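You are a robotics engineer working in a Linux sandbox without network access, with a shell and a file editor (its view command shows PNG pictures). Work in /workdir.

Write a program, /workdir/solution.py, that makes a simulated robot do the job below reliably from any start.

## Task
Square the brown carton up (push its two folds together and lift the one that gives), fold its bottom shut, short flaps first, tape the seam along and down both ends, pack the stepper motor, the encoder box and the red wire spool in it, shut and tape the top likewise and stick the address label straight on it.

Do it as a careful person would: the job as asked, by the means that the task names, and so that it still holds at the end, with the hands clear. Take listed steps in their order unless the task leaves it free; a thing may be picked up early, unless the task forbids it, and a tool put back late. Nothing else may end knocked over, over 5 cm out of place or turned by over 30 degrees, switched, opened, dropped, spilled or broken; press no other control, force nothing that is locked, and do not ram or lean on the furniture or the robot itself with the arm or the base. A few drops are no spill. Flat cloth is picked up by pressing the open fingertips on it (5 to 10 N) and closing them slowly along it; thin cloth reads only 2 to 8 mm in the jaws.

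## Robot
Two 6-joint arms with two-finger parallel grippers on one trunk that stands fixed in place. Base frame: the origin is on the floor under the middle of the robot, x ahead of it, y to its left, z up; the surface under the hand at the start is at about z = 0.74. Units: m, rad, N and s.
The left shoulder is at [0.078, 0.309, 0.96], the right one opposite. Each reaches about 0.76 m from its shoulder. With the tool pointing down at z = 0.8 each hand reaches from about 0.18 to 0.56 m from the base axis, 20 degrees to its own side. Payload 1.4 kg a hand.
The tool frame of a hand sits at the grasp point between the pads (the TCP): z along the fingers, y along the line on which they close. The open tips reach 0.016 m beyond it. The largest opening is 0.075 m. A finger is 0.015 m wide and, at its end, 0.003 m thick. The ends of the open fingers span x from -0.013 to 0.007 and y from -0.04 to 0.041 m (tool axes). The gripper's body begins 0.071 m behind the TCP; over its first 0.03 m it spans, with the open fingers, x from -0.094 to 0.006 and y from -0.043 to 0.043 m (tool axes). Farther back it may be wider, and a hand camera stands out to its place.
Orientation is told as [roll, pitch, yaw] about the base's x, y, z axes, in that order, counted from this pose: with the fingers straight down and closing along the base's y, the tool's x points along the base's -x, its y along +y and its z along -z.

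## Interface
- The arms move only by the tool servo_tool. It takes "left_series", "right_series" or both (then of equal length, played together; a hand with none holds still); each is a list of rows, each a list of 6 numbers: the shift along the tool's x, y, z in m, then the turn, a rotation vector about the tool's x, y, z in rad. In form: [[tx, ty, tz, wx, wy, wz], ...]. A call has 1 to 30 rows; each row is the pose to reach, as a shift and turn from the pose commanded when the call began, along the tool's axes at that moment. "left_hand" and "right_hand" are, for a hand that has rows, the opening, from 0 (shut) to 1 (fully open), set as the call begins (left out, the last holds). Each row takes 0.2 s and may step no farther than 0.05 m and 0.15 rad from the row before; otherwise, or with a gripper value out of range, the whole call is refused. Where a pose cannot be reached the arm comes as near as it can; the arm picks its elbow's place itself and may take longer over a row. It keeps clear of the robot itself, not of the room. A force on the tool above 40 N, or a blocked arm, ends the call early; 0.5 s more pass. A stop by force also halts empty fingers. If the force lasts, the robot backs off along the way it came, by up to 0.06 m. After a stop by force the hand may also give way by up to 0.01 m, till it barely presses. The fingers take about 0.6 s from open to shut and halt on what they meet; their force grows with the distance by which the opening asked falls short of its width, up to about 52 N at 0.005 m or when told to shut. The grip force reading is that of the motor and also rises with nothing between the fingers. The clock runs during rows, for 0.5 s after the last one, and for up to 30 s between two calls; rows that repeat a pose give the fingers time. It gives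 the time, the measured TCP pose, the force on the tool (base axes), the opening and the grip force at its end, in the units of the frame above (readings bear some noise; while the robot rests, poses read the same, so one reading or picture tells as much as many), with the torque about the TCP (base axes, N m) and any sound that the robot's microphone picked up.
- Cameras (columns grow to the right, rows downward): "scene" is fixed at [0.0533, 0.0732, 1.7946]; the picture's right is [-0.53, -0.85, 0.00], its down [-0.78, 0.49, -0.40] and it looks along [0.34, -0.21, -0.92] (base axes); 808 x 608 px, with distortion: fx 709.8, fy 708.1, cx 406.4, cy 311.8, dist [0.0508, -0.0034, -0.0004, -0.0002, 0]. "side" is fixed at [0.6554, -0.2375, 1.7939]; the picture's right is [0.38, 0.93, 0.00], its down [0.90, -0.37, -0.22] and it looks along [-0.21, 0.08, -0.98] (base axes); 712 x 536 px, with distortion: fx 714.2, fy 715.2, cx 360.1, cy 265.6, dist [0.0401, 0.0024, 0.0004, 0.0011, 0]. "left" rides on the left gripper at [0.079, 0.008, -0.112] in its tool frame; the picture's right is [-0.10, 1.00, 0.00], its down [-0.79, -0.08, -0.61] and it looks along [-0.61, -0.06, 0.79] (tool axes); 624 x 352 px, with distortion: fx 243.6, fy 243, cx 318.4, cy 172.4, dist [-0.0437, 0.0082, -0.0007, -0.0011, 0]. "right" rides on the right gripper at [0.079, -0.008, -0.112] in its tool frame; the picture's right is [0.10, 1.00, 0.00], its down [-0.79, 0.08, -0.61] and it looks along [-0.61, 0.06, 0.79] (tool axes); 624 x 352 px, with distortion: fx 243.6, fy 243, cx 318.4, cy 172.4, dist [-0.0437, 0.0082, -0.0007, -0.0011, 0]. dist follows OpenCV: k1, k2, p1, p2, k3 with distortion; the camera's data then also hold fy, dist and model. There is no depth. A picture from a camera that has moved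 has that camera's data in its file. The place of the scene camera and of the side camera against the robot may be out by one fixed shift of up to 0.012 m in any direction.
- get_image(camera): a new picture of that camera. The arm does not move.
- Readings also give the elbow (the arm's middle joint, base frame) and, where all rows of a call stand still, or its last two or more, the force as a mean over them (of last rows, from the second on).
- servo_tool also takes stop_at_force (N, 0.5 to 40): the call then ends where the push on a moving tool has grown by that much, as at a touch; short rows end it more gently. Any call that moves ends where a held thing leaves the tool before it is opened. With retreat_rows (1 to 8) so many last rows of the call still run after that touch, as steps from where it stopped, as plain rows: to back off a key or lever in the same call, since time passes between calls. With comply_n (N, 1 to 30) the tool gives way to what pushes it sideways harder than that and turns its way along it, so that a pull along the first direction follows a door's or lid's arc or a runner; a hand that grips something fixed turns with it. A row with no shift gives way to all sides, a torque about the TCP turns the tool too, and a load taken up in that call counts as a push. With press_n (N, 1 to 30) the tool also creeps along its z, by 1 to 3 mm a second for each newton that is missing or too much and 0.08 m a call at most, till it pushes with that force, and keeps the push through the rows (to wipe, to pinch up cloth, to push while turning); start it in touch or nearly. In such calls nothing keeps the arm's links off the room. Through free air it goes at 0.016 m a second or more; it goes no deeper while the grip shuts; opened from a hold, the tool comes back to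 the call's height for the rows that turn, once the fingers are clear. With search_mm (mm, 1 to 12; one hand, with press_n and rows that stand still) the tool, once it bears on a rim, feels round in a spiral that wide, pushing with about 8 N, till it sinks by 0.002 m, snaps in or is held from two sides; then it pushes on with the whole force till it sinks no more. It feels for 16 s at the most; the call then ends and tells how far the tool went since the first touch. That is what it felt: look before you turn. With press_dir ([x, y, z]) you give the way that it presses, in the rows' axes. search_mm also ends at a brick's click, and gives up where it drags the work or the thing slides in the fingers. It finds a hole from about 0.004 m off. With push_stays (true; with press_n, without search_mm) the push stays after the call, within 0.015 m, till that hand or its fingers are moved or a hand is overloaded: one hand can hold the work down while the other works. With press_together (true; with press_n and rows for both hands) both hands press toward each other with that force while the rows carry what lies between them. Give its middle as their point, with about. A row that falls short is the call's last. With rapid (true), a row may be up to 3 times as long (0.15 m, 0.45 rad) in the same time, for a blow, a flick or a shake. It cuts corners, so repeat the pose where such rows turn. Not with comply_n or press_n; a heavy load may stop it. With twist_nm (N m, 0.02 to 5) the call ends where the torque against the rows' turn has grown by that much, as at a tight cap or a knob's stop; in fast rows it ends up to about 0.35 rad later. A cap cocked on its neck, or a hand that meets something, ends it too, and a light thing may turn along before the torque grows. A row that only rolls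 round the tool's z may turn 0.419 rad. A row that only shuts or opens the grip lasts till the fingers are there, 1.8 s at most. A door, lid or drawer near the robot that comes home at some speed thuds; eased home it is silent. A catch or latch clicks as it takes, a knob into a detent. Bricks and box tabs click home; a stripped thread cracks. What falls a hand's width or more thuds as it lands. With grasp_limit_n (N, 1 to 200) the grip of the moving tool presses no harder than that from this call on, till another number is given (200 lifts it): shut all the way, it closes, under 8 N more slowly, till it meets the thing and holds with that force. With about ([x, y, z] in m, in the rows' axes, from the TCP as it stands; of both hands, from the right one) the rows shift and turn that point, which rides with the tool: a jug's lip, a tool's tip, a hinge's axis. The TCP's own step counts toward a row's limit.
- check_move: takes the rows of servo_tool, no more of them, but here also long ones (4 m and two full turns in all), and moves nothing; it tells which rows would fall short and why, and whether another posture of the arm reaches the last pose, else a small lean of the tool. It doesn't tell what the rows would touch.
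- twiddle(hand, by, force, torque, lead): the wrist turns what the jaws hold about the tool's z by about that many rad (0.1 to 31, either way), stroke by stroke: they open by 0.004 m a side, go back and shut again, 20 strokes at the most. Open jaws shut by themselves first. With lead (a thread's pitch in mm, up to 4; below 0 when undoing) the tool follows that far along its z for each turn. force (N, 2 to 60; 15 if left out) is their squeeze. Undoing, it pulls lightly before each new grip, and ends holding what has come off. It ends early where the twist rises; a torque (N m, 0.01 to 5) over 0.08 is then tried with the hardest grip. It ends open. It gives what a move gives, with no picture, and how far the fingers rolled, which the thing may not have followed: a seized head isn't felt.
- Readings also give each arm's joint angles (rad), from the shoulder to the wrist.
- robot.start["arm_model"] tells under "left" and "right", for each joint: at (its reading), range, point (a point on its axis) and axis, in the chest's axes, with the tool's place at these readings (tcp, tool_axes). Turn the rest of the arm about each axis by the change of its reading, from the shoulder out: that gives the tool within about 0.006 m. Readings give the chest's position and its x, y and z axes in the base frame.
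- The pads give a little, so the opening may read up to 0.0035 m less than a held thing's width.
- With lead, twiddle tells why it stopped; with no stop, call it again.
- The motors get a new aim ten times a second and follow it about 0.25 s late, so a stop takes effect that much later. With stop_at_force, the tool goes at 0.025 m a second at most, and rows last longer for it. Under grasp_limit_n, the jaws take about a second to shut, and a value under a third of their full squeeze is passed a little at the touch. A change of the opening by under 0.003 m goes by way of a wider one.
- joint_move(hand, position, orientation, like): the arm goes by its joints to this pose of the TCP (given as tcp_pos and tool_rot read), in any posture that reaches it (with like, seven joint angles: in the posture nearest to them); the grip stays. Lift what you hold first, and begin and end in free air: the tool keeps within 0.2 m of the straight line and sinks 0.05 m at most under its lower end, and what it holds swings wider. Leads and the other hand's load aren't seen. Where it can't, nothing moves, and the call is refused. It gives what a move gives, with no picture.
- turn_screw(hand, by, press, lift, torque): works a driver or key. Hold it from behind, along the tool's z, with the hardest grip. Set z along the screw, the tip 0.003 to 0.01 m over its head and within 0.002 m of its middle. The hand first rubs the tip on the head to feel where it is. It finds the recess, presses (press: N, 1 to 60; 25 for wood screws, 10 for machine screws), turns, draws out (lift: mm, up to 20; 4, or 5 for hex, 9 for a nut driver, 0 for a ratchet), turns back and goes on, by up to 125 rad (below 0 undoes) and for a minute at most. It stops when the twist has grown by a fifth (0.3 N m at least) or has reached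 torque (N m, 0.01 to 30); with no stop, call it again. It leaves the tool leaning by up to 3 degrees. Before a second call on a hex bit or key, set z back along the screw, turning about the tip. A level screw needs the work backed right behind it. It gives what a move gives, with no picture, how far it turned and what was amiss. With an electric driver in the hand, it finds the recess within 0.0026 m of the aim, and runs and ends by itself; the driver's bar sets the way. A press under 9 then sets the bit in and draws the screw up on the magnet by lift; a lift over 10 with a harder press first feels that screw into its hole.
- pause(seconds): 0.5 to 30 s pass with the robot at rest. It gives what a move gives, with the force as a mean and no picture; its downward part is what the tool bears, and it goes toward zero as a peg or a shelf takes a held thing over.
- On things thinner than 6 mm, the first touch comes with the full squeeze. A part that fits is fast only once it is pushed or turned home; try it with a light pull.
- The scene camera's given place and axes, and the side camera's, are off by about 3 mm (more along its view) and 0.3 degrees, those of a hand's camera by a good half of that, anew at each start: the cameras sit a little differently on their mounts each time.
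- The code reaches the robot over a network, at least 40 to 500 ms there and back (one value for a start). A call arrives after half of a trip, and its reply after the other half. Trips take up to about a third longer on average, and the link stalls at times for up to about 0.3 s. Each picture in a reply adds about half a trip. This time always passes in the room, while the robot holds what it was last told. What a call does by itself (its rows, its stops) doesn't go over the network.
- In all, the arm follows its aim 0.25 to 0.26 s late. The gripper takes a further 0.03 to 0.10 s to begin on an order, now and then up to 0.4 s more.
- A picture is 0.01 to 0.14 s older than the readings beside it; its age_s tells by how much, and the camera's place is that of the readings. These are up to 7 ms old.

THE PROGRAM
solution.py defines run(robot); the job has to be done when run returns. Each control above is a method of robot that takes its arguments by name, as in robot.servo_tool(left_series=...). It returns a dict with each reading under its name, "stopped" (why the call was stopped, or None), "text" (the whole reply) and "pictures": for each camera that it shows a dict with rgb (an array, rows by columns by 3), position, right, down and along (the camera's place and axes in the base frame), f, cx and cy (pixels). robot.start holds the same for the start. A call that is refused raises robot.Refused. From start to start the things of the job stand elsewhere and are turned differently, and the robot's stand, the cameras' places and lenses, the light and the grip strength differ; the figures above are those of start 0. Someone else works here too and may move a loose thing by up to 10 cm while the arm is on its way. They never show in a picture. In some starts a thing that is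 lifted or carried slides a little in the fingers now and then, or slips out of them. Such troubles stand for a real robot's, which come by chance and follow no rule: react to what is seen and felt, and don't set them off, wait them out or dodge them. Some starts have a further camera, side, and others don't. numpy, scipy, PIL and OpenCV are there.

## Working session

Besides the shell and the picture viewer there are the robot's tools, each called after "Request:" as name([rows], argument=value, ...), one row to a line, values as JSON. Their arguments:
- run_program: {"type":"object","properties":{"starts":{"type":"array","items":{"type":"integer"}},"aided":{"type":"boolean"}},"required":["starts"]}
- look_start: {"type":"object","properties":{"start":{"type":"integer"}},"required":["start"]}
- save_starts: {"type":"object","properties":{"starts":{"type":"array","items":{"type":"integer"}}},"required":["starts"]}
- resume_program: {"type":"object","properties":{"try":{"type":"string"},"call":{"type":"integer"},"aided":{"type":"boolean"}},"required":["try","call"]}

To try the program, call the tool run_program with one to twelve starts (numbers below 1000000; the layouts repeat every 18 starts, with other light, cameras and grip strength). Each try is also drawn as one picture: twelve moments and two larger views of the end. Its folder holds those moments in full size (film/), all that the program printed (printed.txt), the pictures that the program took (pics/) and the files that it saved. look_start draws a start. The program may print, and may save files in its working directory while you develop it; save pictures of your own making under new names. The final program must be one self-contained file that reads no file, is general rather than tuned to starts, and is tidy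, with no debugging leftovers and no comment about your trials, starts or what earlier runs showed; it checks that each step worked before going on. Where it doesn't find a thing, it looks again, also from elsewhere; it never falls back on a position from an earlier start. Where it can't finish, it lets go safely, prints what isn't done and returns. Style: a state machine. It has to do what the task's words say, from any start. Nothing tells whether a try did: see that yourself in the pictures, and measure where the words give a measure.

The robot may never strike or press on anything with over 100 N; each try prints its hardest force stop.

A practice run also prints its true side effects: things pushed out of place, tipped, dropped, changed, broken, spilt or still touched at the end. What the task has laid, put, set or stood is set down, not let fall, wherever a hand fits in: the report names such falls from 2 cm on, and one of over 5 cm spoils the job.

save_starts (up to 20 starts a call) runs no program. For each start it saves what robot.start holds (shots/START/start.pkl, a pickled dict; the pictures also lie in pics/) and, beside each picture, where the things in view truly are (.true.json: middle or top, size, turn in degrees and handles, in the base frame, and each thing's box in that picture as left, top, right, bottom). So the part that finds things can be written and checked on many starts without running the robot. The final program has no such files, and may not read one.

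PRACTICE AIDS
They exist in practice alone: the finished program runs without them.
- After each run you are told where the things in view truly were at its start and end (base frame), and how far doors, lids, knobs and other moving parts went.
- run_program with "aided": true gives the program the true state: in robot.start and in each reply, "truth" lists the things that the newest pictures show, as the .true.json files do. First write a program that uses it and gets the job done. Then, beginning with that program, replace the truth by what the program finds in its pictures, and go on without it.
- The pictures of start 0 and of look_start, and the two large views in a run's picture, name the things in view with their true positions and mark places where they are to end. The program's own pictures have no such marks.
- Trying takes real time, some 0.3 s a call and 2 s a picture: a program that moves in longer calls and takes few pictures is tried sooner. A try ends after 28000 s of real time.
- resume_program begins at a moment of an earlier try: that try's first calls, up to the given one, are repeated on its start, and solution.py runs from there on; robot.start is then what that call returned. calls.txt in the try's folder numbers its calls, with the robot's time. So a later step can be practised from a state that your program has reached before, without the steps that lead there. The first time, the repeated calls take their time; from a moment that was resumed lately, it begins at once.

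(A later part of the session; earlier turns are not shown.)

```bash
cd /workdir && cat src/job.py
```

```text
UNKNOWN = [box(frame([.65, -.2, .7]), .5, 1, .125), box(frame([.85, -.25, .9]), .3, .35, .11)]
# Postures (degrees) from which the hands' cameras cover the table.
SURVEY = {'right': [(29, 1, 91, 75, 34, -105), (6, 25, 100, 41, 54, -96), (-1, -18, 114, 74, 5, -25), (-51, 7, 125, 40, -63, 93)],
          'left': [(4, 13, 115, 47, 54, -97), (-21, 5, 86, 79, 11, 10), (-53, -3, 100, 62, -24, 95), (-48, 38, 60, 75, -44, 78)]}


class Bench:
    """What is known of the table, and the ways of moving over it and looking at it."""

    def __init__(self, robot):
        self.bot = Bot(robot)
        self.eyes = Eyes(self.bot)
        self.places, self.carton = {}, None
        self.front = self.left = None
        self.loads = {s: NO_LOAD for s in SIDES}

    def limb(self, side, opening=None):
        return Limb(self.bot.arm[side], self.bot.opening(side) if opening is None else opening, self.loads[side])

    def boxes(self, but=()):
        boxes = [b for name, place in self.places.items() if name not in but for b in boxes_of(name, place)]
        return boxes + (self.carton.boxes() if self.carton and CARTON not in but else [])

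    def obstacles(self, side=None, but=()):
        """All that is in the way of one arm, or of both."""
        boxes = TRUNK + [TABLE_TOP] + (self.boxes(but) if self.places else UNKNOWN)
        return boxes + ([self.limb(OTHER[side]).body(self.bot.angles(OTHER[side]))] if side else [])

    def travel(self, side, goal, opening=None, but=(), speed=0.22):
        """Through free air to a pose."""
        bot = self.bot
        q, room = bot.arm[side].solve(goal)
        if room < -0.1:
            raise Trouble('a pose is out of reach')
        limb = self.limb(side, max(bot.opening(side), opening or 0))
        way = limb.route(bot.angles(side), bot.arm[side].within(q), self.obstacles(side, but))
        bot.swing({side: way}, speed, grips=None if opening is None else {side: opening})

    def park(self, *sides):
        for side in sides:
            spot = tip_at(V(.27, .5 * OUT[side], .98), tilted(rad(25) * OUT[side], rad(25)))
            if gap(self.bot.pose(side), spot)[0] > 0.04:
                self.travel(side, spot)

    def look(self, side, target, distances, slope=30, bearing=None):
        """A picture of the target by this hand's camera, at about that slope to the vertical and towards that bearing."""
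        bot = self.bot
        poses = np.concatenate([self.eyes.vantage(side, target, ANY_WAY, d) for d in distances])
        ray = target - (poses @ self.eyes.mount[side])[:, :3, 3]
        amiss = (np.arccos(-ray[:, 2] / np.linalg.norm(ray, axis=1)) - rad(slope)) ** 2
        if bearing is not None:
            amiss += 0.25 * wrap(np.arctan2(ray[:, 1], ray[:, 0]) - bearing) ** 2
        keep = np.argsort(amiss)[:len(amiss) // 3]
        q, mark = self.limb(side).rate(poses[keep], self.obstacles(side), False)
        far = 0.1 * ((q - bot.angles(side)) ** 2).sum(1)
        self.travel(side, poses[keep[np.argmin(6 * (1 - mark) ** 2 + 4 * amiss[keep] + far)]])
        return self.shoot(side)

    def shoot(self, camera):
        return self.eyes.shoot(camera)

    def overview(self):
        """Pictures of the whole table."""
        self.park('left')
        views = []
        for side in ('right', 'left'):
            for posture in SURVEY[side]:
                self.travel(side, self.bot.arm[side].pose(np.radians(posture)), 0.0)
                views.append(self.shoot(side))
            if side == 'right':
                self.park(side)
                views += [self.shoot(camera) for camera in self.eyes.fixed]
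        return views

    def free_cells(self, margin, but=()):
        """The cells of the map that lie on the table and this far from all things."""
        points = np.dstack([MAP, np.full(MAP.shape[:2], TABLE + 0.02)])
        inside = (MAP[..., 0] > self.front + margin) & (MAP[..., 1] < self.left - margin) & (MAP[..., 1] > self.places[GUN][1] - 0.12)
        inside &= (MAP - self.places[LEAFLET][:2]) @ level(self.places[LEAFLET][2])[:2] < 0.1
        return inside & (distances(points, [(T, half + 0.03 * EZ) for T, half in self.boxes(but)]) > margin)

    def locate(self, name, views):
        """Finds a thing in these views, at its place or near it; tells how far it was from there."""
        known = self.places[name]
        for view in views:
            view.hide(solids(self.carton.boxes()) if self.carton else [], 1)
        fit = self.eyes.fit(views, [model_of(name, known)], (20, 14, 10, 6, 4, 3))
        if fit.share < SURE:
            near = self.free_cells(0.0, [name]) & (np.linalg.norm(MAP - known[:2], axis=-1) < 0.15)
            yaws = [y for y in KINDS[name].yaws if name in ITEMS or abs(wrap(rad(y) - known[2], math.pi if name == FLAT else 2 * math.pi)) < 0.7]
            place = search(views, KINDS[name].patches, yaws, near)[0]
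            if name == FLAT:
                place[2] = known[2] + wrap(place[2] - known[2], math.pi)
            fit = max(fit, refine(self.eyes, name, views, place, (20, 14, 10, 6, 4, 3)), key=lambda f: f.share)
        self.trace(name, fit)
        if fit.share < LIKELY:
            return None
        self.eyes.learn(fit)
        self.places[name] = fit.numbers
        return norm(fit.numbers[:2] - known[:2])

    def sight(self, name, sides, distances):
        """Looks at a thing from near by; where it isn't found, from farther off and from elsewhere."""
        for slope, more in ((30, 0), (15, .1), (45, .06)):
            target = on_table(*self.places[name], .02)[:3, 3]
            moved = self.locate(name, [self.look(side, target, np.add(distances, more), slope) for side in sides])
            if moved is not None:
                return moved
        raise Trouble('the %s is not to be seen' % name)

    def examine(self, guesses=None, sides=SIDES, shear=0.04, folds=0.1):
        """Looks at the carton and keeps the one of these guesses that fits best, put right."""
        guesses = guesses or [self.carton]
        spread = [.02, .02, .12, shear] + [folds] * 4
        for slope, bearing, more in ((45, 60, 0), (30, 90, .04), (55, 30, .04)):
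            target = self.carton.pose()[:3, 3]
            views = [self.look(side, target, (.36 + more, .4 + more), slope, -OUT[side] * rad(bearing)) for side in sides]
            for shifts in ([(0, 0)], [(x, y) for x in (-.06, 0, .06) for y in (-.06, 0, .06)]):
                tried = [guess.changed(place=guess.numbers[:3] + [x, y, 0]) for guess in guesses for x, y in shifts]
                fit, guess = max(((self.eyes.fit(views, [g.model(spread)], (30, 20, 14, 10, 6, 4)), g) for g in tried), key=lambda pair: pair[0].share)
                self.trace(CARTON, fit)
                if fit.share > 0.5:
                    self.eyes.learn(fit)
                    self.carton = guess._replace(numbers=fit.numbers)
                    return
        raise Trouble('the carton is not to be made out')

    def trace(self, name, fit):
        pass


SURE, LIKELY = 0.6, 0.4
Grasp = namedtuple('Grasp', 'pose grasp goal mark')


def grasps(name):
    """Poses of the hand on an item, in the item's frame; the same as they may be approached, somewhat askew; and the cost of that."""
    yaws = {ENCODER: (0, 180), MOTOR: range(0, 360, 90), SPOOL: range(0, 360, 12)}[name]
    askew = [(0, 0)] if name == SPOOL else [(twist, lean) for twist in (0, -10, 10, -20, 20) for lean in (0, -12, 12)]
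    p = V(0, 0, 2 * KINDS[name].parts[0][1][2] - 0.01)
    found = [(frame(p, tilted(rad(yaw), rad(tilt))), frame(p, Rz(rad(yaw + twist)) @ Rx(rad(lean)) @ tilted(0, rad(tilt))),
              0.012 * abs(twist) + 0.03 * abs(lean) + 0.01 * max(tilt - 32, 0))
             for yaw in yaws for tilt in range(0, 57, 8) for twist, lean in askew]
    return [np.array(column) for column in zip(*found)]


def load_of(name, grasp):
    """An item in the hand, as balls."""
    half = KINDS[name].parts[0][1]
    centres = [(x, 0, half[2]) for x in {half[1] - half[0], half[0] - half[1]}]
    return np.array([(*p, half[1] + 0.004) for p in apply(inv(grasp), centres)])


class Job(Bench):
    """The state machine: each state is a method that does one step, checks it and names the next state."""

    def __init__(self, robot):
        super().__init__(robot)
        self.visits = Counter()

    def survey(self):
        self.places, self.front, self.left = take_stock(self.eyes, self.overview())
        return 'make_room'

    def flat_spot(self):
        """Where the flat carton is opened: across the robot, next to the tape gun, and short of the feeder and the leaflet."""
        y = self.places[GUN][1] + 0.32
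        beside = self.places[LABEL][1] - y > 0.345
        farthest = min(0.42, 0.66 + 0.85 * y, self.places[LEAFLET][0] - 0.17, self.places[LABEL][0] - 0.19 + beside)
        return V(max(self.front + 0.125, farthest), y, math.pi / 2)

    def work_spot(self, yaw=90):
        y = min(-0.15, self.places[GUN][1] + 0.44)
        return V(np.clip(min(0.43, 0.58 + 0.85 * y), self.front + 0.11, self.front + 0.21), y, rad(yaw))

    def wanted_room(self):
        """How far each cell of the map lies outside the room that the work on the carton takes."""
        spot = self.work_spot()
        boxes = [box(on_table(*spot), 0.16, 0.14, 1)]
        if FLAT in self.places:
            start, goal = self.places[FLAT], self.flat_spot()
            goal[2] = start[2] + wrap(goal[2] - start[2])
            boxes += [box(on_table(*place), 0.195, TUBE + 0.005, 1) for place in np.linspace(start, goal, 7)]
            boxes.append(box(on_table(*goal) @ frame([0.22, 0, 0]), 0.04, TUBE, 1))
        return distances(np.dstack([MAP, np.full(MAP.shape[:2], TABLE)]), boxes)

    def make_room(self):
        room = self.wanted_room()
        spare = {name: room.flat[np.linalg.norm(MAP - self.places[name][:2], axis=-1).argmin()] for name in ITEMS}
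        name = min(spare, key=spare.get)
        if spare[name] > 0.04:
            return 'align'
        self.set_aside(name)
        return 'make_room'

    def set_aside(self, name):
        """Puts an item on a free spot out of the carton's way, where the right hand can take it."""
        reach = {side: np.linalg.norm(MAP - self.bot.arm[side].base[:2], axis=-1) for side in SIDES}
        cost = reach['right'] + 6 * np.maximum(0.06 - self.wanted_room(), 0) + 5 * (reach['left'] > 0.57) + 5 * (MAP[..., 0] < 0.23)
        cost += sum(weight * ~self.free_cells(margin, [name]) for margin, weight in ((0.03, 5), (0.042, 0.2), (0.055, 0.06), (0.07, 0.03)))
        goals = []
        for _ in range(3):
            spot = MAP.reshape(-1, 2)[cost.argmin()]
            goals += [on_table(*spot, heading(spot - self.bot.arm['right'].base[:2]) + rad(a + b)) for a in (0, 15, -15, 30, -30) for b in (0, 180)]
            cost += np.linalg.norm(MAP - spot, axis=-1) < 0.04
        boxes = self.obstacles(None, [name])
        side = max(SIDES, key=lambda s: self.choose_grasp(s, name, goals, boxes).mark + 0.1 * OUT[s])
        self.park(OTHER[side])
        plan = self.take(side, name, goals, boxes)
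        self.put(side, name, plan.goal @ plan.grasp)
        self.places[name] = V(*plan.goal[:2, 3], heading(plan.goal[:3, 0]))

    def choose_grasp(self, side, name, goals, boxes):
        """The grasp and the goal with which the hand has most room, both in taking the item and in putting it down."""
        held, approach, cost = grasps(name)
        poses = on_table(*self.places[name]) @ approach
        q, first = self.limb(side, OPEN).rate(poses, self.obstacles(None, [name]), False)
        kinds, kind = np.unique(held.round(6), axis=0, return_inverse=True)
        last = self.limb(side, 0.062).rate(np.array(goals)[:, None] @ kinds, boxes, False)[1].reshape(len(goals), -1)[:, kind.ravel()]
        mark = np.minimum(np.minimum(first, last), 0.7) - 0.5 * cost
        i, j = np.unravel_index((mark - 0.03 * ((q - self.bot.angles(side)) ** 2).sum(1) - 0.004 * np.arange(len(goals))[:, None]).argmax(), mark.shape)
        return Grasp(poses[j], held[j], goals[i], mark[i, j])

    def take(self, side, name, goals, boxes):
        """Picks an item up, with a grasp that also suits one of the goals."""
        bot = self.bot
        for _ in range(4):
            T = self.choose_grasp(side, name, goals, boxes).pose
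            above = shifted(self.eyes.vantage(side, T[:3, 3], T[:3, :3], 0.19), 0, 0, 0.01)
            if self.limb(side, OPEN).rate(above, self.obstacles(side), False)[1][0] > 0.4:
                self.travel(side, above, OPEN)
                moved = self.locate(name, [self.shoot(side)])
                if moved is not None and moved < 0.025:
                    break
            if self.sight(name, [side], (0.2, 0.24)) < 0.025:
                break
        plan = self.choose_grasp(side, name, goals, boxes)
        T = plan.pose
        self.note('take', side, name, describe(T), plan.mark)
        self.travel(side, shifted(T, 0, 0, 0.05), OPEN)
        bot.settle({side: shifted(T, 0, 0, 0.05)})
        bot.move({side: shifted(bot.aim(side), 0, 0, -0.05)}, 0.08)
        bot.grip({side: 0}, 6, grasp_limit_n=35)
        width = 2 * KINDS[name].parts[0][1][1]
        self.note('gripped', bot.opening(side), (bot.pose(side) - T)[:3, 3])
        if abs(bot.opening(side) - width) > 0.009:
            self.let_go(side)
            raise Trouble('the %s was not gripped' % name)
        plan = plan._replace(grasp=shifted(plan.grasp, 0, 0, bot.pose(side)[2, 3] - T[2, 3]))
        bot.move({side: shifted(bot.aim(side), 0, 0, 0.06)}, 0.1)
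        self.loads[side] = load_of(name, plan.grasp)
        return plan

    def put(self, side, name, T):
        bot = self.bot
        self.travel(side, shifted(T, 0, 0, 0.06), but=[name], speed=0.16)
        bot.move({side: shifted(T, 0, 0, 0.03)}, 0.1)
        bot.settle({side: shifted(T, 0, 0, 0.03)})
        bot.move({side: shifted(bot.aim(side), 0, 0, -0.034)}, 0.06, rest=1)
        self.note('put', bot.opening(side), (bot.pose(side) - T)[:3, 3])
        self.let_go(side, bot.opening(side) + 0.016)

    def let_go(self, side, opening=OPEN):
        self.bot.grip({side: opening}, 3, grasp_limit_n=200)
        self.loads[side] = NO_LOAD
        self.bot.move({side: shifted(self.bot.aim(side), 0, 0, 0.06)}, 0.12)

    def align(self):
        """Slides the flat carton to its spot under two fingertips."""
        bot = self.bot
        self.sight(FLAT, SIDES, (0.24, 0.28))
        start = self.places[FLAT]
        step = self.flat_spot() - start
        step[2] = wrap(step[2])
        if (abs(step) < [0.03, 0.018, rad(6)]).all():
            return 'raise_fold'
        if min(self.wanted_room().flat[np.linalg.norm(MAP - self.places[name][:2], axis=-1).argmin()] for name in ITEMS) < 0.025:
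            return 'make_room'
        step /= max(1, abs(step[2]) / rad(50))
        ways = {}
        for side in SIDES:
            spots = [V(*(start + t * step)[:2], TABLE + 0.009) + OUT[side] * 0.1 * level(math.pi / 2 + (t - 0.5) * step[2]) for t in np.linspace(0, 1, 5)]
< truncated lines 285-310 >
...rder[0]) < 0.02:
            self.park(order[1])
        for side in order:
            self.travel(side, goals[side], openings[side])

    def backstop(self, F, reach, tilt):
        """The left fingertips, lying this far to the left of F and pointing at it."""
        tip = apply(F, [reach + .003 * math.cos(tilt), 0, .003 * math.sin(tilt)])
        return self.best('left', tip, [tilted(heading(-F[:3, 0]), tilt, rad(roll)) for roll in (-90, 90)])

    def touch_table(self, poses):
        """Lowers the hands until their tips rest on the table; gives the poses at the heights felt."""
        bot = self.bot
        bot.settle({s: shifted(T, 0, 0, 0.025) for s, T in poses.items()})
        bot.move({s: shifted(bot.aim(s), 0, 0, -0.036) for s in poses}, 0.06, rest=1)
        return {s: shifted(T, 0, 0, tip_of(bot.pose(s))[2] - tip_of(T)[2]) for s, T in poses.items()}

    def raise_fold(self):
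        """Pushes the two folds together and lifts the right one, till the carton stands open."""
        bot, F = self.bot, on_table(*self.places[FLAT])
        along, half, attempt = F[:3, 0], LONG + SHORT, self.visits['raise_fold'] - 1
        # The carton gives most easily when the left fingertip's edge meets the crease itself.
        tilts = ((35, 0), (28, -4), (42, 3))[attempt % 3]
        poses = {'left': self.backstop(F, half + 0.014, rad(tilts[0])),
                 'right': self.best('right', apply(F, [-half - 0.017, 0, 0]), [tilted(heading(along), rad(tilts[1]), rad(r)) for r in (90, -90)])}
        self.both_to({s: shifted(poses[s], 0, 0, 0.025) for s in SIDES}, dict.fromkeys(SIDES, 0.0))
        poses = self.touch_table(poses)
        self.note('down')
        poses['right'] = shifted(poses['right'], 0, 0, 0.002)
        bot.move({'right': poses['right']}, 0.06)
        bot.settle({'right': poses['right']})
        bot.move({'right': shifted(bot.aim('right'), 0.052 * along)}, 0.05, rest=1)
        self.note('touch', *[tip_of(bot.pose(s)) - tip_of(poses[s]) for s in SIDES])
        poses = {s: shifted(T, along * ((tip_of(bot.pose(s)) - tip_of(T)) @ along)) for s, T in poses.items()}

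        def push(angle, force, lift=1.0):
            a, sink = rad(angle), np.interp(angle, (20, 90), (0, 0.025))
            fold = shifted(poses['right'], 2 * SHORT * (1 - math.cos(a)) * along + (2 * SHORT - sink) * math.sin(a) * EZ)
            return {'left': bot.arm['left'].loaded(poses['left'], -force * along - 5 * EZ), 'right': bot.arm['right'].loaded(fold, force * along + lift * EZ)}

        def span():
            return norm(tip_of(bot.pose('left')) - tip_of(bot.pose('right')))
        self.both([push(0, 4, 0), push(0, 10, 0)], 0.05)
        flat = span()
        self.note('push', flat)
        for args in ((10, 10), (12, 15), (14, 20), (25, 14), (40, 10)):
            bot.move(push(*args), 0.06)
            self.note('push', *args, span())
        opened = span() < flat - 0.012
        self.both([push(a, f) for a, f in (((55, 4), (70, 3), (90, 2), (80, 0)) if opened else ((20, 6), (3, 3), (3, 0)))], 0.08)
        self.note('raised')
        self.both([{'left': poses['left'], 'right': push(45 * opened, 0)['right']},
                   {'left': shifted(poses['left'], 0.02 * along + 0.05 * EZ), 'right': shifted(push(30 * opened, 0)['right'], 0.05 * EZ - 0.015 * along)}], 0.1)
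        self.note('free')
        if not opened:
            return 'align'
        self.carton = Carton(LYING, False, np.r_[apply(F, [0.03, 0, 0])[:2], heading(along), rad(-50), np.zeros(4)])
        del self.places[FLAT]
        return 'square_up'

    def both(self, steps, speed, **options):
        self.bot.move({side: [step[side] for step in steps] for side in steps[0]}, speed, **options)

    def square_up(self):
        """Folds the walls on past square, so that they spring back to square."""
        bot = self.bot
        self.examine([self.carton, self.carton.changed(shear=rad(-25))], shear=0.3, folds=0.02)
        angle = 90 + deg(self.carton.numbers[3])
        if angle > 78:
            return 'stand_up'
        F = on_table(*self.carton.numbers[:3]) @ frame([SHORT * math.cos(rad(angle)), 0, 0])
        along, stop = F[:3, 0], self.backstop(F, LONG + 0.012, rad(50))

        def corner(degrees, roll, back=0.0):
            """The open right hand astride the upper right edge."""
            a = rad(degrees)
            R = tilted(heading(along), min(rad(55), (math.pi - a) / 2), roll)
            edge = apply(F, [-LONG - 2 * SHORT * math.cos(a), 0, 2 * SHORT * math.sin(a) + BOARD])
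            return tip_at(edge + (0.018 * math.tan(min(a, 2.2) / 2) - 0.004 - back) * R[:, 2], R)
        roll = max((rad(90), rad(-90)), key=lambda r: self.limb('right').rate([corner(a, r) for a in (angle, 100, 135)], TRUNK)[1].min())
        self.both_to({'left': shifted(stop, 0, 0, 0.025), 'right': corner(angle, roll, 0.04)}, {'left': 0.0, 'right': 0.036})
        stop = self.touch_table({'left': stop})['left']
        F = shifted(F, 0.01 * along)

        def press(degrees, push, down):
            return bot.arm['right'].loaded(corner(degrees, roll), push * along - down * EZ)
        bot.move({'right': [press(a, 2, np.interp(a, (50, 95), (0, 4))) for a in np.linspace(angle, 92, 5)]}, 0.08)
        self.note('astride')
        bot.move({'right': press(98, 0, 7), 'left': stop}, 0.08)
        bot.move({'left': [shifted(stop, 0.02 * (along + EZ)), shifted(stop, 0.04 * along + 0.1 * EZ)]}, 0.15)
        self.travel('left', shifted(stop, 0.13 * along + 0.17 * EZ))
        self.note('alone')
        bot.move({'right': [press(a, 1, 7) for a in (110, 120, 130, 140, 148)]}, 0.08, rest=3)
        self.note('over')
        bot.move({'right': [press(a, 0, 3) for a in (130, 115, 100)] + [corner(88, roll), corner(86, roll, 0.05)]}, 0.08)
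        self.note('free')
        self.carton = self.carton.changed(place=[*F[:2, 3], heading(along)], shear=0)
        return 'square_up'

    def end_grasp(self, side, path):
        """How a hand best bears on its end of the carton all along the path: its pose in the carton's frame, and the mark of that."""
        out = OUT[side] * EX
        slants = [(rad(slant), V(0, math.cos(a), math.sin(a))) for slant in (15, 25, 35, 45, 52) for a in np.radians(range(0, 360, 15))]
        Rs = np.array([axes_zy(d * math.sin(s) - out * math.cos(s), way * np.cross(out, d)) for s, d in slants for way in (1, -1)])
        G = np.concatenate([tip_at((LONG + BOARD + 0.004) * out + z * EZ, Rs) for z in (0, 0.02)])
        limb, boxes = self.limb(side, 0.05), self.obstacles(None, [CARTON])
        q, mark = limb.rate(path[0] @ G, boxes + self.carton.boxes())
        for T in [path[0] @ frame(0.035 * out), path[-1] @ frame(0.035 * out)] + path[1:]:
            ok = mark > -0.3
            mark[ok] = np.minimum(mark[ok], limb.rate(T @ G[ok], boxes, False)[1])
        best = np.argmax(np.minimum(mark, 0.8) - 0.3 * G[:, 0, 2] * OUT[side] - 4 * (G[:, 2, 3] + 0.016 * G[:, 2, 2]) - 0.02 * ((q - self.bot.angles(side)) ** 2).sum(1))
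        return G[best], mark[best]

    def carry(self, stance, place):
        """Takes the carton by its ends between both hands and brings it to this stance and place."""
        bot, start = self.bot, self.carton
        steps = [start._replace(stance=start.stance + t * (stance - start.stance)).changed(place=start.numbers[:3] + t * (place - start.numbers[:3]))
                 for t in np.linspace(0, 1, 9)]
        tipped = stance != start.stance
        path = [shifted(step.pose(), 0, 0, 0.016 * (tipped and 0 < k < 8)) for k, step in enumerate(steps)]
        grasps = {side: self.end_grasp(side, path) for side in SIDES}
        self.note('carry', *['%s %.2f' % (describe(path[0] @ G), m) for G, m in grasps.values()])
        if min(mark for _, mark in grasps.values()) < -0.1:
            raise Trouble('the hands have no room to take the carton')

        def hold(T, off, force=0.0):
            return {s: bot.arm[s].loaded(T @ shifted(G, OUT[s] * off * EX), -force * OUT[s] * T[:3, 0] + 0.2 * force * tipped * EZ) for s, (G, _) in grasps.items()}
        self.both_to(hold(path[0], 0.03), dict.fromkeys(SIDES, 0.05))
        bot.settle(hold(path[0], 0.03))
        self.both([hold(path[0], 0), hold(path[0], -0.004, 5)], 0.05)
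        self.note('squeezed')
        self.both([hold(T, -0.004, 5) for T in path[1:]], 0.1)
        lack = np.mean([(path[-1] @ G - bot.pose(s))[:3, 3] for s, (G, _) in grasps.items()], 0)
        self.note('carried', lack)
        path[-1] = shifted(path[-1], lack.clip(-0.015, 0.015) - 0.004 * tipped * EZ)
        self.both([hold(path[-1], -0.004, 5), hold(path[-1], 0), hold(path[-1], 0.03)], 0.06)
        self.carton = steps[-1]
        self.note('released')

    def stand_up(self):
        """Turns the carton so that its open end is up."""
        self.carry(self.carton.stance + math.pi / 2, self.work_spot())
        if self.carton.stance == STANDING:
            return 'pack' if self.carton.sealed else 'fold_short'
        self.examine()
        return 'stand_up'

    def fold_short(self):
        """Folds both short flaps far down into the carton, so that they stay well inclined."""
        bot = self.bot
        self.examine()
        ways = {}
        for side, k in (('left', LEFT_END), ('right', RIGHT_END)):
            def stroke(turn):
                bearing = heading(-self.carton.hinge(k, 0)[:3, 0]) + OUT[side] * rad(turn)
                return [tip_at(apply(self.carton.hinge(k, rad(a)), [0.005, 0, 0.055]), tilted(bearing, rad(np.interp(a, (0, 90, 135), (60, 44, 29)))))
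                        for a in (-35, 0, 25, 50, 75, 100, 120, 140, 160)]
            ways[side] = stroke(max((15, 5, 25, -5), key=lambda turn: min(self.limb(side, 0).rate(stroke(turn), TRUNK)[1].min(), 0.7)))
            self.note(side, describe(ways[side][0]), self.limb(side, 0).rate(ways[side], TRUNK)[1].min())
        self.both_to({s: ways[s][0] for s in SIDES}, dict.fromkeys(SIDES, 0.0))
        bot.settle({s: ways[s][0] for s in SIDES})
        bot.move({s: ways[s][1:] for s in SIDES}, 0.1, rest=2)
        self.note('short')
        bot.move({s: ways[s][-3:2:-1] + [shifted(ways[s][1], 0, 0, 0.03)] for s in SIDES}, 0.13)
        self.carton = self.carton.changed(folds=np.radians([70, 0, 70, 0]))
        return 'fold_long'

    def on_lid(self, x, y, z, force=0.0, tilt=46, turn=10):
        """The left fingertips over the carton's rim, pressing down with this force."""
        S = self.carton.rim()
        return self.bot.arm['left'].loaded(tip_at(apply(S, [x, y, z]), S[:3, :3] @ tilted(math.pi + rad(turn), rad(tilt))), -force * EZ)

    def fold_long(self):
        """Pins the short flaps down, folds the near flap over them and then the far one."""
        bot = self.bot
        self.examine([self.carton, self.carton.changed(folds=0)])
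        if min(self.carton.numbers[4::2]) < rad(45):
            return 'fold_short'
        S = self.carton.rim()

        def pin(side, roll, opening, y, force=0.0, out=0.0, up=0.0):
            """A finger's edge across the rim at one end; rolled, the other finger closes on the near flap."""
            R = S[:3, :3] @ tilted(math.pi * (side == 'left') + OUT[side] * rad(8), rad(62), -OUT[side] * rad(roll))
            edge = V(0.007, OUT[side] * (opening / 2 + 0.005), -0.009)
            return bot.arm[side].loaded(frame(apply(S, [OUT[side] * (LONG + 0.003 + out), y, up]) - R @ edge, R), -force * EZ, edge)

        def pins(**where):
            return {'left': pin('left', 0, 0, -0.035, **where), 'right': pin('right', 15, OPEN, 0.03, **where)}
        self.note('pins', *[describe(T) + '%.2f' % bot.arm[s].solve(T)[1] for s, T in pins().items()], describe(pin('right', 90, .04, .02)) + '%.2f' % bot.arm['right'].solve(pin('right', 90, .04, .02, 12))[1], bot.arm['left'].solve(self.on_lid(.02, .025, .006, 13))[1])
        self.both_to(pins(out=0.05, up=0.035), {'left': 0.0, 'right': OPEN})
        self.both([pins(up=0.025), pins(), pins(force=12)], 0.08, rest=1)
        self.note('pinned')
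        for roll, opening, y in ((45, OPEN, .03), (70, .065, .025), (85, .05, .02), (90, .04, .02)):
            bot.move({'right': pin('right', roll, opening, y, 12)}, 0.1, grips={'right': opening}, rest=1)
        self.note('claw')
        bot.move({'left': [pins()['left'], pins(out=0.01, up=0.07)['left'], self.on_lid(.06, .02, .07), self.on_lid(.02, .025, .05)]}, 0.15)
        bot.move({'left': [self.on_lid(.02, .025, .028), self.on_lid(.02, .025, .028, 5)]}, 0.1, rest=1)
        self.note('left on')
        bot.move({'right': pin('right', 90, .065, .02, up=0.004)}, 0.1, grips={'right': .065}, rest=1)
        bot.move({'right': pin('right', 90, .065, .02, out=0.08, up=0.004)}, 0.1)
        bot.move({'left': [self.on_lid(.02, .025, .006, 5), self.on_lid(.02, .025, .006, 13)]}, 0.1, rest=1)
        self.note('flat')
        self.carton = self.carton.changed(folds=np.radians([90, 0, 90, 90]))
        return 'fold_far'

    def fold_far(self):
        """The right fingers reach over the far flap's edge and draw it down, while the left ones hold the near flap."""
        bot, angles, stations = self.bot, (0, 20, 40, 60, 80, 90), []
        Rs = Rz(self.carton.numbers[2]) @ orientations(range(-110, -49, 10), (50, 55, 60), (-20, 0, 20))
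        for a in angles:
            H = self.carton.hinge(FAR_SIDE, rad(a))
            dip = np.minimum(np.arctan2(-Rs[:, :, 2] @ H[:3, 2], Rs[:, :, 2] @ H[:3, 0]) % (2 * math.pi), math.pi / 2)
            tips = np.stack([.007 * np.sin(dip) + .022 * np.cos(dip), 0 * dip - .045, FLAP + .007 * np.cos(dip) - .022 * np.sin(dip)], -1)
            stations.append((tip_at(apply(H, tips), Rs), self.obstacles('right', [CARTON]) + self.carton.changed(folds=np.radians([90, a, 90, 90])).boxes()))
        way, mark = self.limb('right', 0).chain(stations)
        self.note('far', describe(way[0]), describe(way[-1]), mark)
        self.travel('right', shifted(way[0], 0, 0, 0.03), 0.0)
        bot.move({'right': [way[0]] + [bot.arm['right'].loaded(T, force * (T[:3, 0] if a < 70 else -EZ), (0, 0, -0.005))
                                       for T, a, force in zip(way, angles, (7, 7, 6, 6, 7, 10))]}, 0.07, rest=1)
        self.note('far flat')
        bot.move({'left': [self.on_lid(.02, .025, .006), self.on_lid(.04, .04, .08)]}, 0.1)
        bot.move({'right': way[:2:-1] + [shifted(way[3], 0, 0, 0.04)]}, 0.12)
        self.note('free')
        self.carton = self.carton.changed(folds=np.radians([70, 52, 70, 52]))
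        return 'turn'

    def best(self, side, tip, Rs, opening=0.0):
        """Of the poses with these tool axes and the fingertips there, the one that suits the arm best."""
        poses = tip_at(tip, np.array(Rs))
        marks = self.limb(side, opening).rate(poses, self.obstacles(None, [FLAT, CARTON]))[1]
        self.note('best', describe(poses[marks.argmax()]), marks.max())
        return poses[marks.argmax()]
```

```bash
cd /workdir && sed -n 255,292p src/job.py; cat src/bot.py src/carton.py
```

```text
    def put(self, side, name, T):
        bot = self.bot
        self.travel(side, shifted(T, 0, 0, 0.06), but=[name], speed=0.16)
        bot.move({side: shifted(T, 0, 0, 0.03)}, 0.1)
        bot.settle({side: shifted(T, 0, 0, 0.03)})
        bot.move({side: shifted(bot.aim(side), 0, 0, -0.034)}, 0.06, rest=1)
        self.note('put', bot.opening(side), (bot.pose(side) - T)[:3, 3])
        self.let_go(side, bot.opening(side) + 0.016)

    def let_go(self, side, opening=OPEN):
        self.bot.grip({side: opening}, 3, grasp_limit_n=200)
        self.loads[side] = NO_LOAD
        self.bot.move({side: shifted(self.bot.aim(side), 0, 0, 0.06)}, 0.12)

    def align(self):
        """Slides the flat carton to its spot under two fingertips."""
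        bot = self.bot
        self.sight(FLAT, SIDES, (0.24, 0.28))
        start = self.places[FLAT]
        step = self.flat_spot() - start
        step[2] = wrap(step[2])
        if (abs(step) < [0.03, 0.018, rad(6)]).all():
            return 'raise_fold'
        if min(self.wanted_room().flat[np.linalg.norm(MAP - self.places[name][:2], axis=-1).argmin()] for name in ITEMS) < 0.025:
            return 'make_room'
        step /= max(1, abs(step[2]) / rad(50))
        ways = {}
        for side in SIDES:
            spots = [V(*(start + t * step)[:2], TABLE + 0.009) + OUT[side] * 0.1 * level(math.pi / 2 + (t - 0.5) * step[2]) for t in np.linspace(0, 1, 5)]
            Rs = orientations(range(-120, 121, 15), (20, 30, 40, 50), (0,))
            Rs = Rs[Rs[:, 1, 2] * OUT[side] < -0.1]
            marks = np.min([self.limb(side, 0).rate(tip_at(p, Rs), self.obstacles(None, [FLAT]))[1] for p in spots], 0)
            ways[side] = [tip_at(p, Rs[np.argmax(marks - 0.1 * Rs[:, 1, 2] * OUT[side] - 0.3 * Rs[:, 2, 2])]) for p in spots]
            self.note(side, describe(ways[side][0]), marks.max())
        self.both_to({s: shifted(ways[s][0], 0, 0, 0.03) for s in SIDES}, dict.fromkeys(SIDES, 0.0))
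        bot.move({s: bot.arm[s].loaded(ways[s][0], -6 * EZ) for s in SIDES}, 0.08)
        ends = {s: (bot.pose(s) + ways[s][-1] - ways[s][0])[:3, 3] for s in SIDES}


class Trouble(Exception):
    """A step did not come off."""


class Bot:
    """Absolute, true poses on top of the relative servo_tool rows: readings and aims are corrected by the joints' offsets."""

    def __init__(self, robot):
        self.robot, self.now = robot, robot.start
        self.arm = {s: Arm(robot.start, s) for s in SIDES}
        self.offset = {s: np.zeros(6) for s in SIDES}
        self.sent = {s: self.reading(s) for s in SIDES}
        self.heard = ''

    def reading(self, side):
        R = Rotation.from_euler('xyz', self.now[side + '_tool_rot']).as_matrix() @ R_DOWN
        return frame(self.now[side + '_tcp_pos'], R)

    def read_angles(self, side):
        return self.arm[side].angles(self.now[side + '_joint angles'])

    def angles(self, side):
        return self.read_angles(side) + self.offset[side]

    def pose(self, side):
        return self.arm[side].pose(self.angles(side))

    def aim(self, side):
        return self.arm[side].pose(self.arm[side].solve(self.sent[side])[0] + self.offset[side])

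    def lag(self, side):
        return self.aim(side)[:3, 3] - self.pose(side)[:3, 3]

    def opening(self, side):
        return self.now[side + '_finger_gap']

    @staticmethod
    def fill(rows, legs, step, turn):
        """Adds to each hand's rows as many as the longest leg needs."""
        count = max(1, math.ceil(max(max(d / step, a / turn) for d, a in (gap(*leg) for leg in legs.values())) - 1e-6))
        for side, (A, B) in legs.items():
            rows[side] += [between(A, B, (i + 1) / count) for i in range(count)]

    def play(self, paths, grips=None, rest=0, **options):
        """Runs through the joint angles, one set a row; a hand whose path is shorter waits at its end."""
        count = max(len(p) for p in paths.values()) + rest
        rows = {side: [self.sent[side]] for side in paths}
        for k in range(count):
            legs = {s: (rows[s][-1], self.arm[s].pose(self.arm[s].within(p[min(k, len(p) - 1)] - self.offset[s]))) for s, p in paths.items()}
            self.fill(rows, legs, 0.048, 0.145)
        rows, count = {s: r[1:] for s, r in rows.items()}, max(map(len, rows.values())) - 1
        for k in range(0, count, 30):
            args = dict(options)
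            for side, poses in rows.items():
                steps = [inv(self.sent[side]) @ T for T in poses[k:k + 30]]
                args[side + '_series'] = [[float(x) for x in (*D[:3, 3], *rotvec(D[:3, :3]))] for D in steps]
                if grips and side in grips:
                    args[side + '_hand'] = float(np.clip(grips[side] / OPEN, 0, 1))
            try:
                self.now = self.robot.servo_tool(**args)
            except self.robot.Refused as why:
                raise Trouble('a move was refused: %s' % why)
            self.heard += ''.join(line for line in self.now['text'].split('\n') if line.startswith('heard'))
            if self.now['stopped'] or 'out of reach' in self.now['text']:
                self.sent.update({s: self.reading(s) for s in (SIDES if self.now['stopped'] else rows)})
                raise Trouble('a move ended early: %s' % (self.now['stopped'] or 'out of reach'))
            self.sent.update({s: poses[k:k + 30][-1] for s, poses in rows.items()})

    def move(self, ways, speed=0.15, **options):
        """Straight lines through the way points; two hands pass theirs at the same time."""
        ways = {s: [w] if np.ndim(w) == 2 else list(w) for s, w in ways.items()}
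        rows = {s: [self.aim(s)] for s in ways}
        for k in range(max(len(w) for w in ways.values())):
            self.fill(rows, {s: (rows[s][-1], w[min(k, len(w) - 1)]) for s, w in ways.items()}, 0.2 * speed, min(0.13, 0.9 * speed))
        self.play({s: self.arm[s].solve(np.array(r[1:]))[0] for s, r in rows.items()}, **options)

    def swing(self, ways, speed=0.22, **options):
        """Evenly in the joints through the given sets of angles."""
        paths = {}
        for side, stops in ways.items():
            arm = self.arm[side]
            stops = [arm.solve(self.aim(side))[0]] + list(stops)
            fine = np.concatenate([np.linspace(a, b, 2 + int(80 * np.abs(b - a).max()))[1:] for a, b in zip(stops, stops[1:])])
            last, paths[side] = self.aim(side), []
            for q, following in zip(fine, arm.pose(fine[1:])):
                d, a = gap(last, following)
                if d > 0.2 * speed or a > 0.135:
                    last = arm.pose(q)
                    paths[side].append(q)
            paths[side].append(fine[-1])
        self.play(paths, **options)

    def grip(self, grips, rows=4, **options):
        self.move({s: self.aim(s) for s in grips}, grips=grips, rest=rows - 1, **options)

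    def settle(self, goals, speed=0.1):
        """Takes up what the soft arms lack of these poses."""
        self.move({s: shifted(self.aim(s), T[:3, 3] - self.pose(s)[:3, 3]) for s, T in goals.items()}, speed)


STANDING, LYING, UPENDED = 0, -math.pi / 2, -math.pi
LEFT_END, FAR_SIDE, RIGHT_END, NEAR_SIDE = range(4)


class Carton(namedtuple('Carton', 'stance sealed numbers')):
    """The opened carton. Its x runs along its length and its z to the end that is worked on; the other end may be sealed.

    The stance is its turn about x; the numbers are x, y, yaw, shear and the folds of the four flaps at that end."""

    def changed(self, **values):
        numbers = self.numbers.copy()
        for name, value in values.items():
            numbers[{'place': slice(0, 3), 'shear': 3, 'folds': slice(4, 8)}[name]] = value
        return self._replace(numbers=numbers)

    def walls(self):
        """The middle of each wall's inner face, with x pointing out."""
        shear = self.numbers[3]
        across = SHORT * level(math.pi / 2 + shear)
        return [frame(LONG * EX, Rz(shear)), frame(-across, Rz(-math.pi / 2)), frame(-LONG * EX, Rz(math.pi + shear)), frame(across, Rz(math.pi / 2))]

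    def panels(self):
        """Walls and flaps in the carton's own frame."""
        panels = []
        for k, wall in enumerate(self.walls()):
            width = LONG if k % 2 else SHORT
            panels.append((wall @ frame([BOARD / 2, 0, 0]), V(BOARD / 2, width, WALL / 2)))
            for end, fold in ((1, self.numbers[4 + k]), (-1, self.sealed * math.pi / 2)):
                hinge = wall @ frame([0, 0, end * WALL / 2], Ry(-end * fold))
                panels.append((hinge @ frame([BOARD / 2, 0, end * FLAP / 2]), V(BOARD / 2, width - .002, FLAP / 2)))
        return panels

    def grounded(self, T):
        """The pose, raised or lowered until the carton rests on the table."""
        low = min((T @ P)[2, 3] - np.abs((T @ P)[2, :3]) @ half for P, half in self.panels())
        return shifted(T, 0, 0, TABLE - low)

    def pose(self):
        return self.grounded(on_table(*self.numbers[:3]) @ frame(R=Rx(self.stance)))

    def rim(self):
        return self.pose() @ frame([0, 0, WALL / 2])

    def hinge(self, k, fold):
        """A flap's frame at its hinge: z runs up the flap and x out of its outer face."""
        return self.pose() @ self.walls()[k] @ frame([0, 0, WALL / 2], Ry(-fold))

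    def boxes(self):
        T = self.pose()
        return [box(T @ P, *half) for P, half in self.panels()]

    def model(self, spread):
        return Model(lambda numbers: solids(self._replace(numbers=numbers).boxes()), like_card, self.numbers, spread)
```

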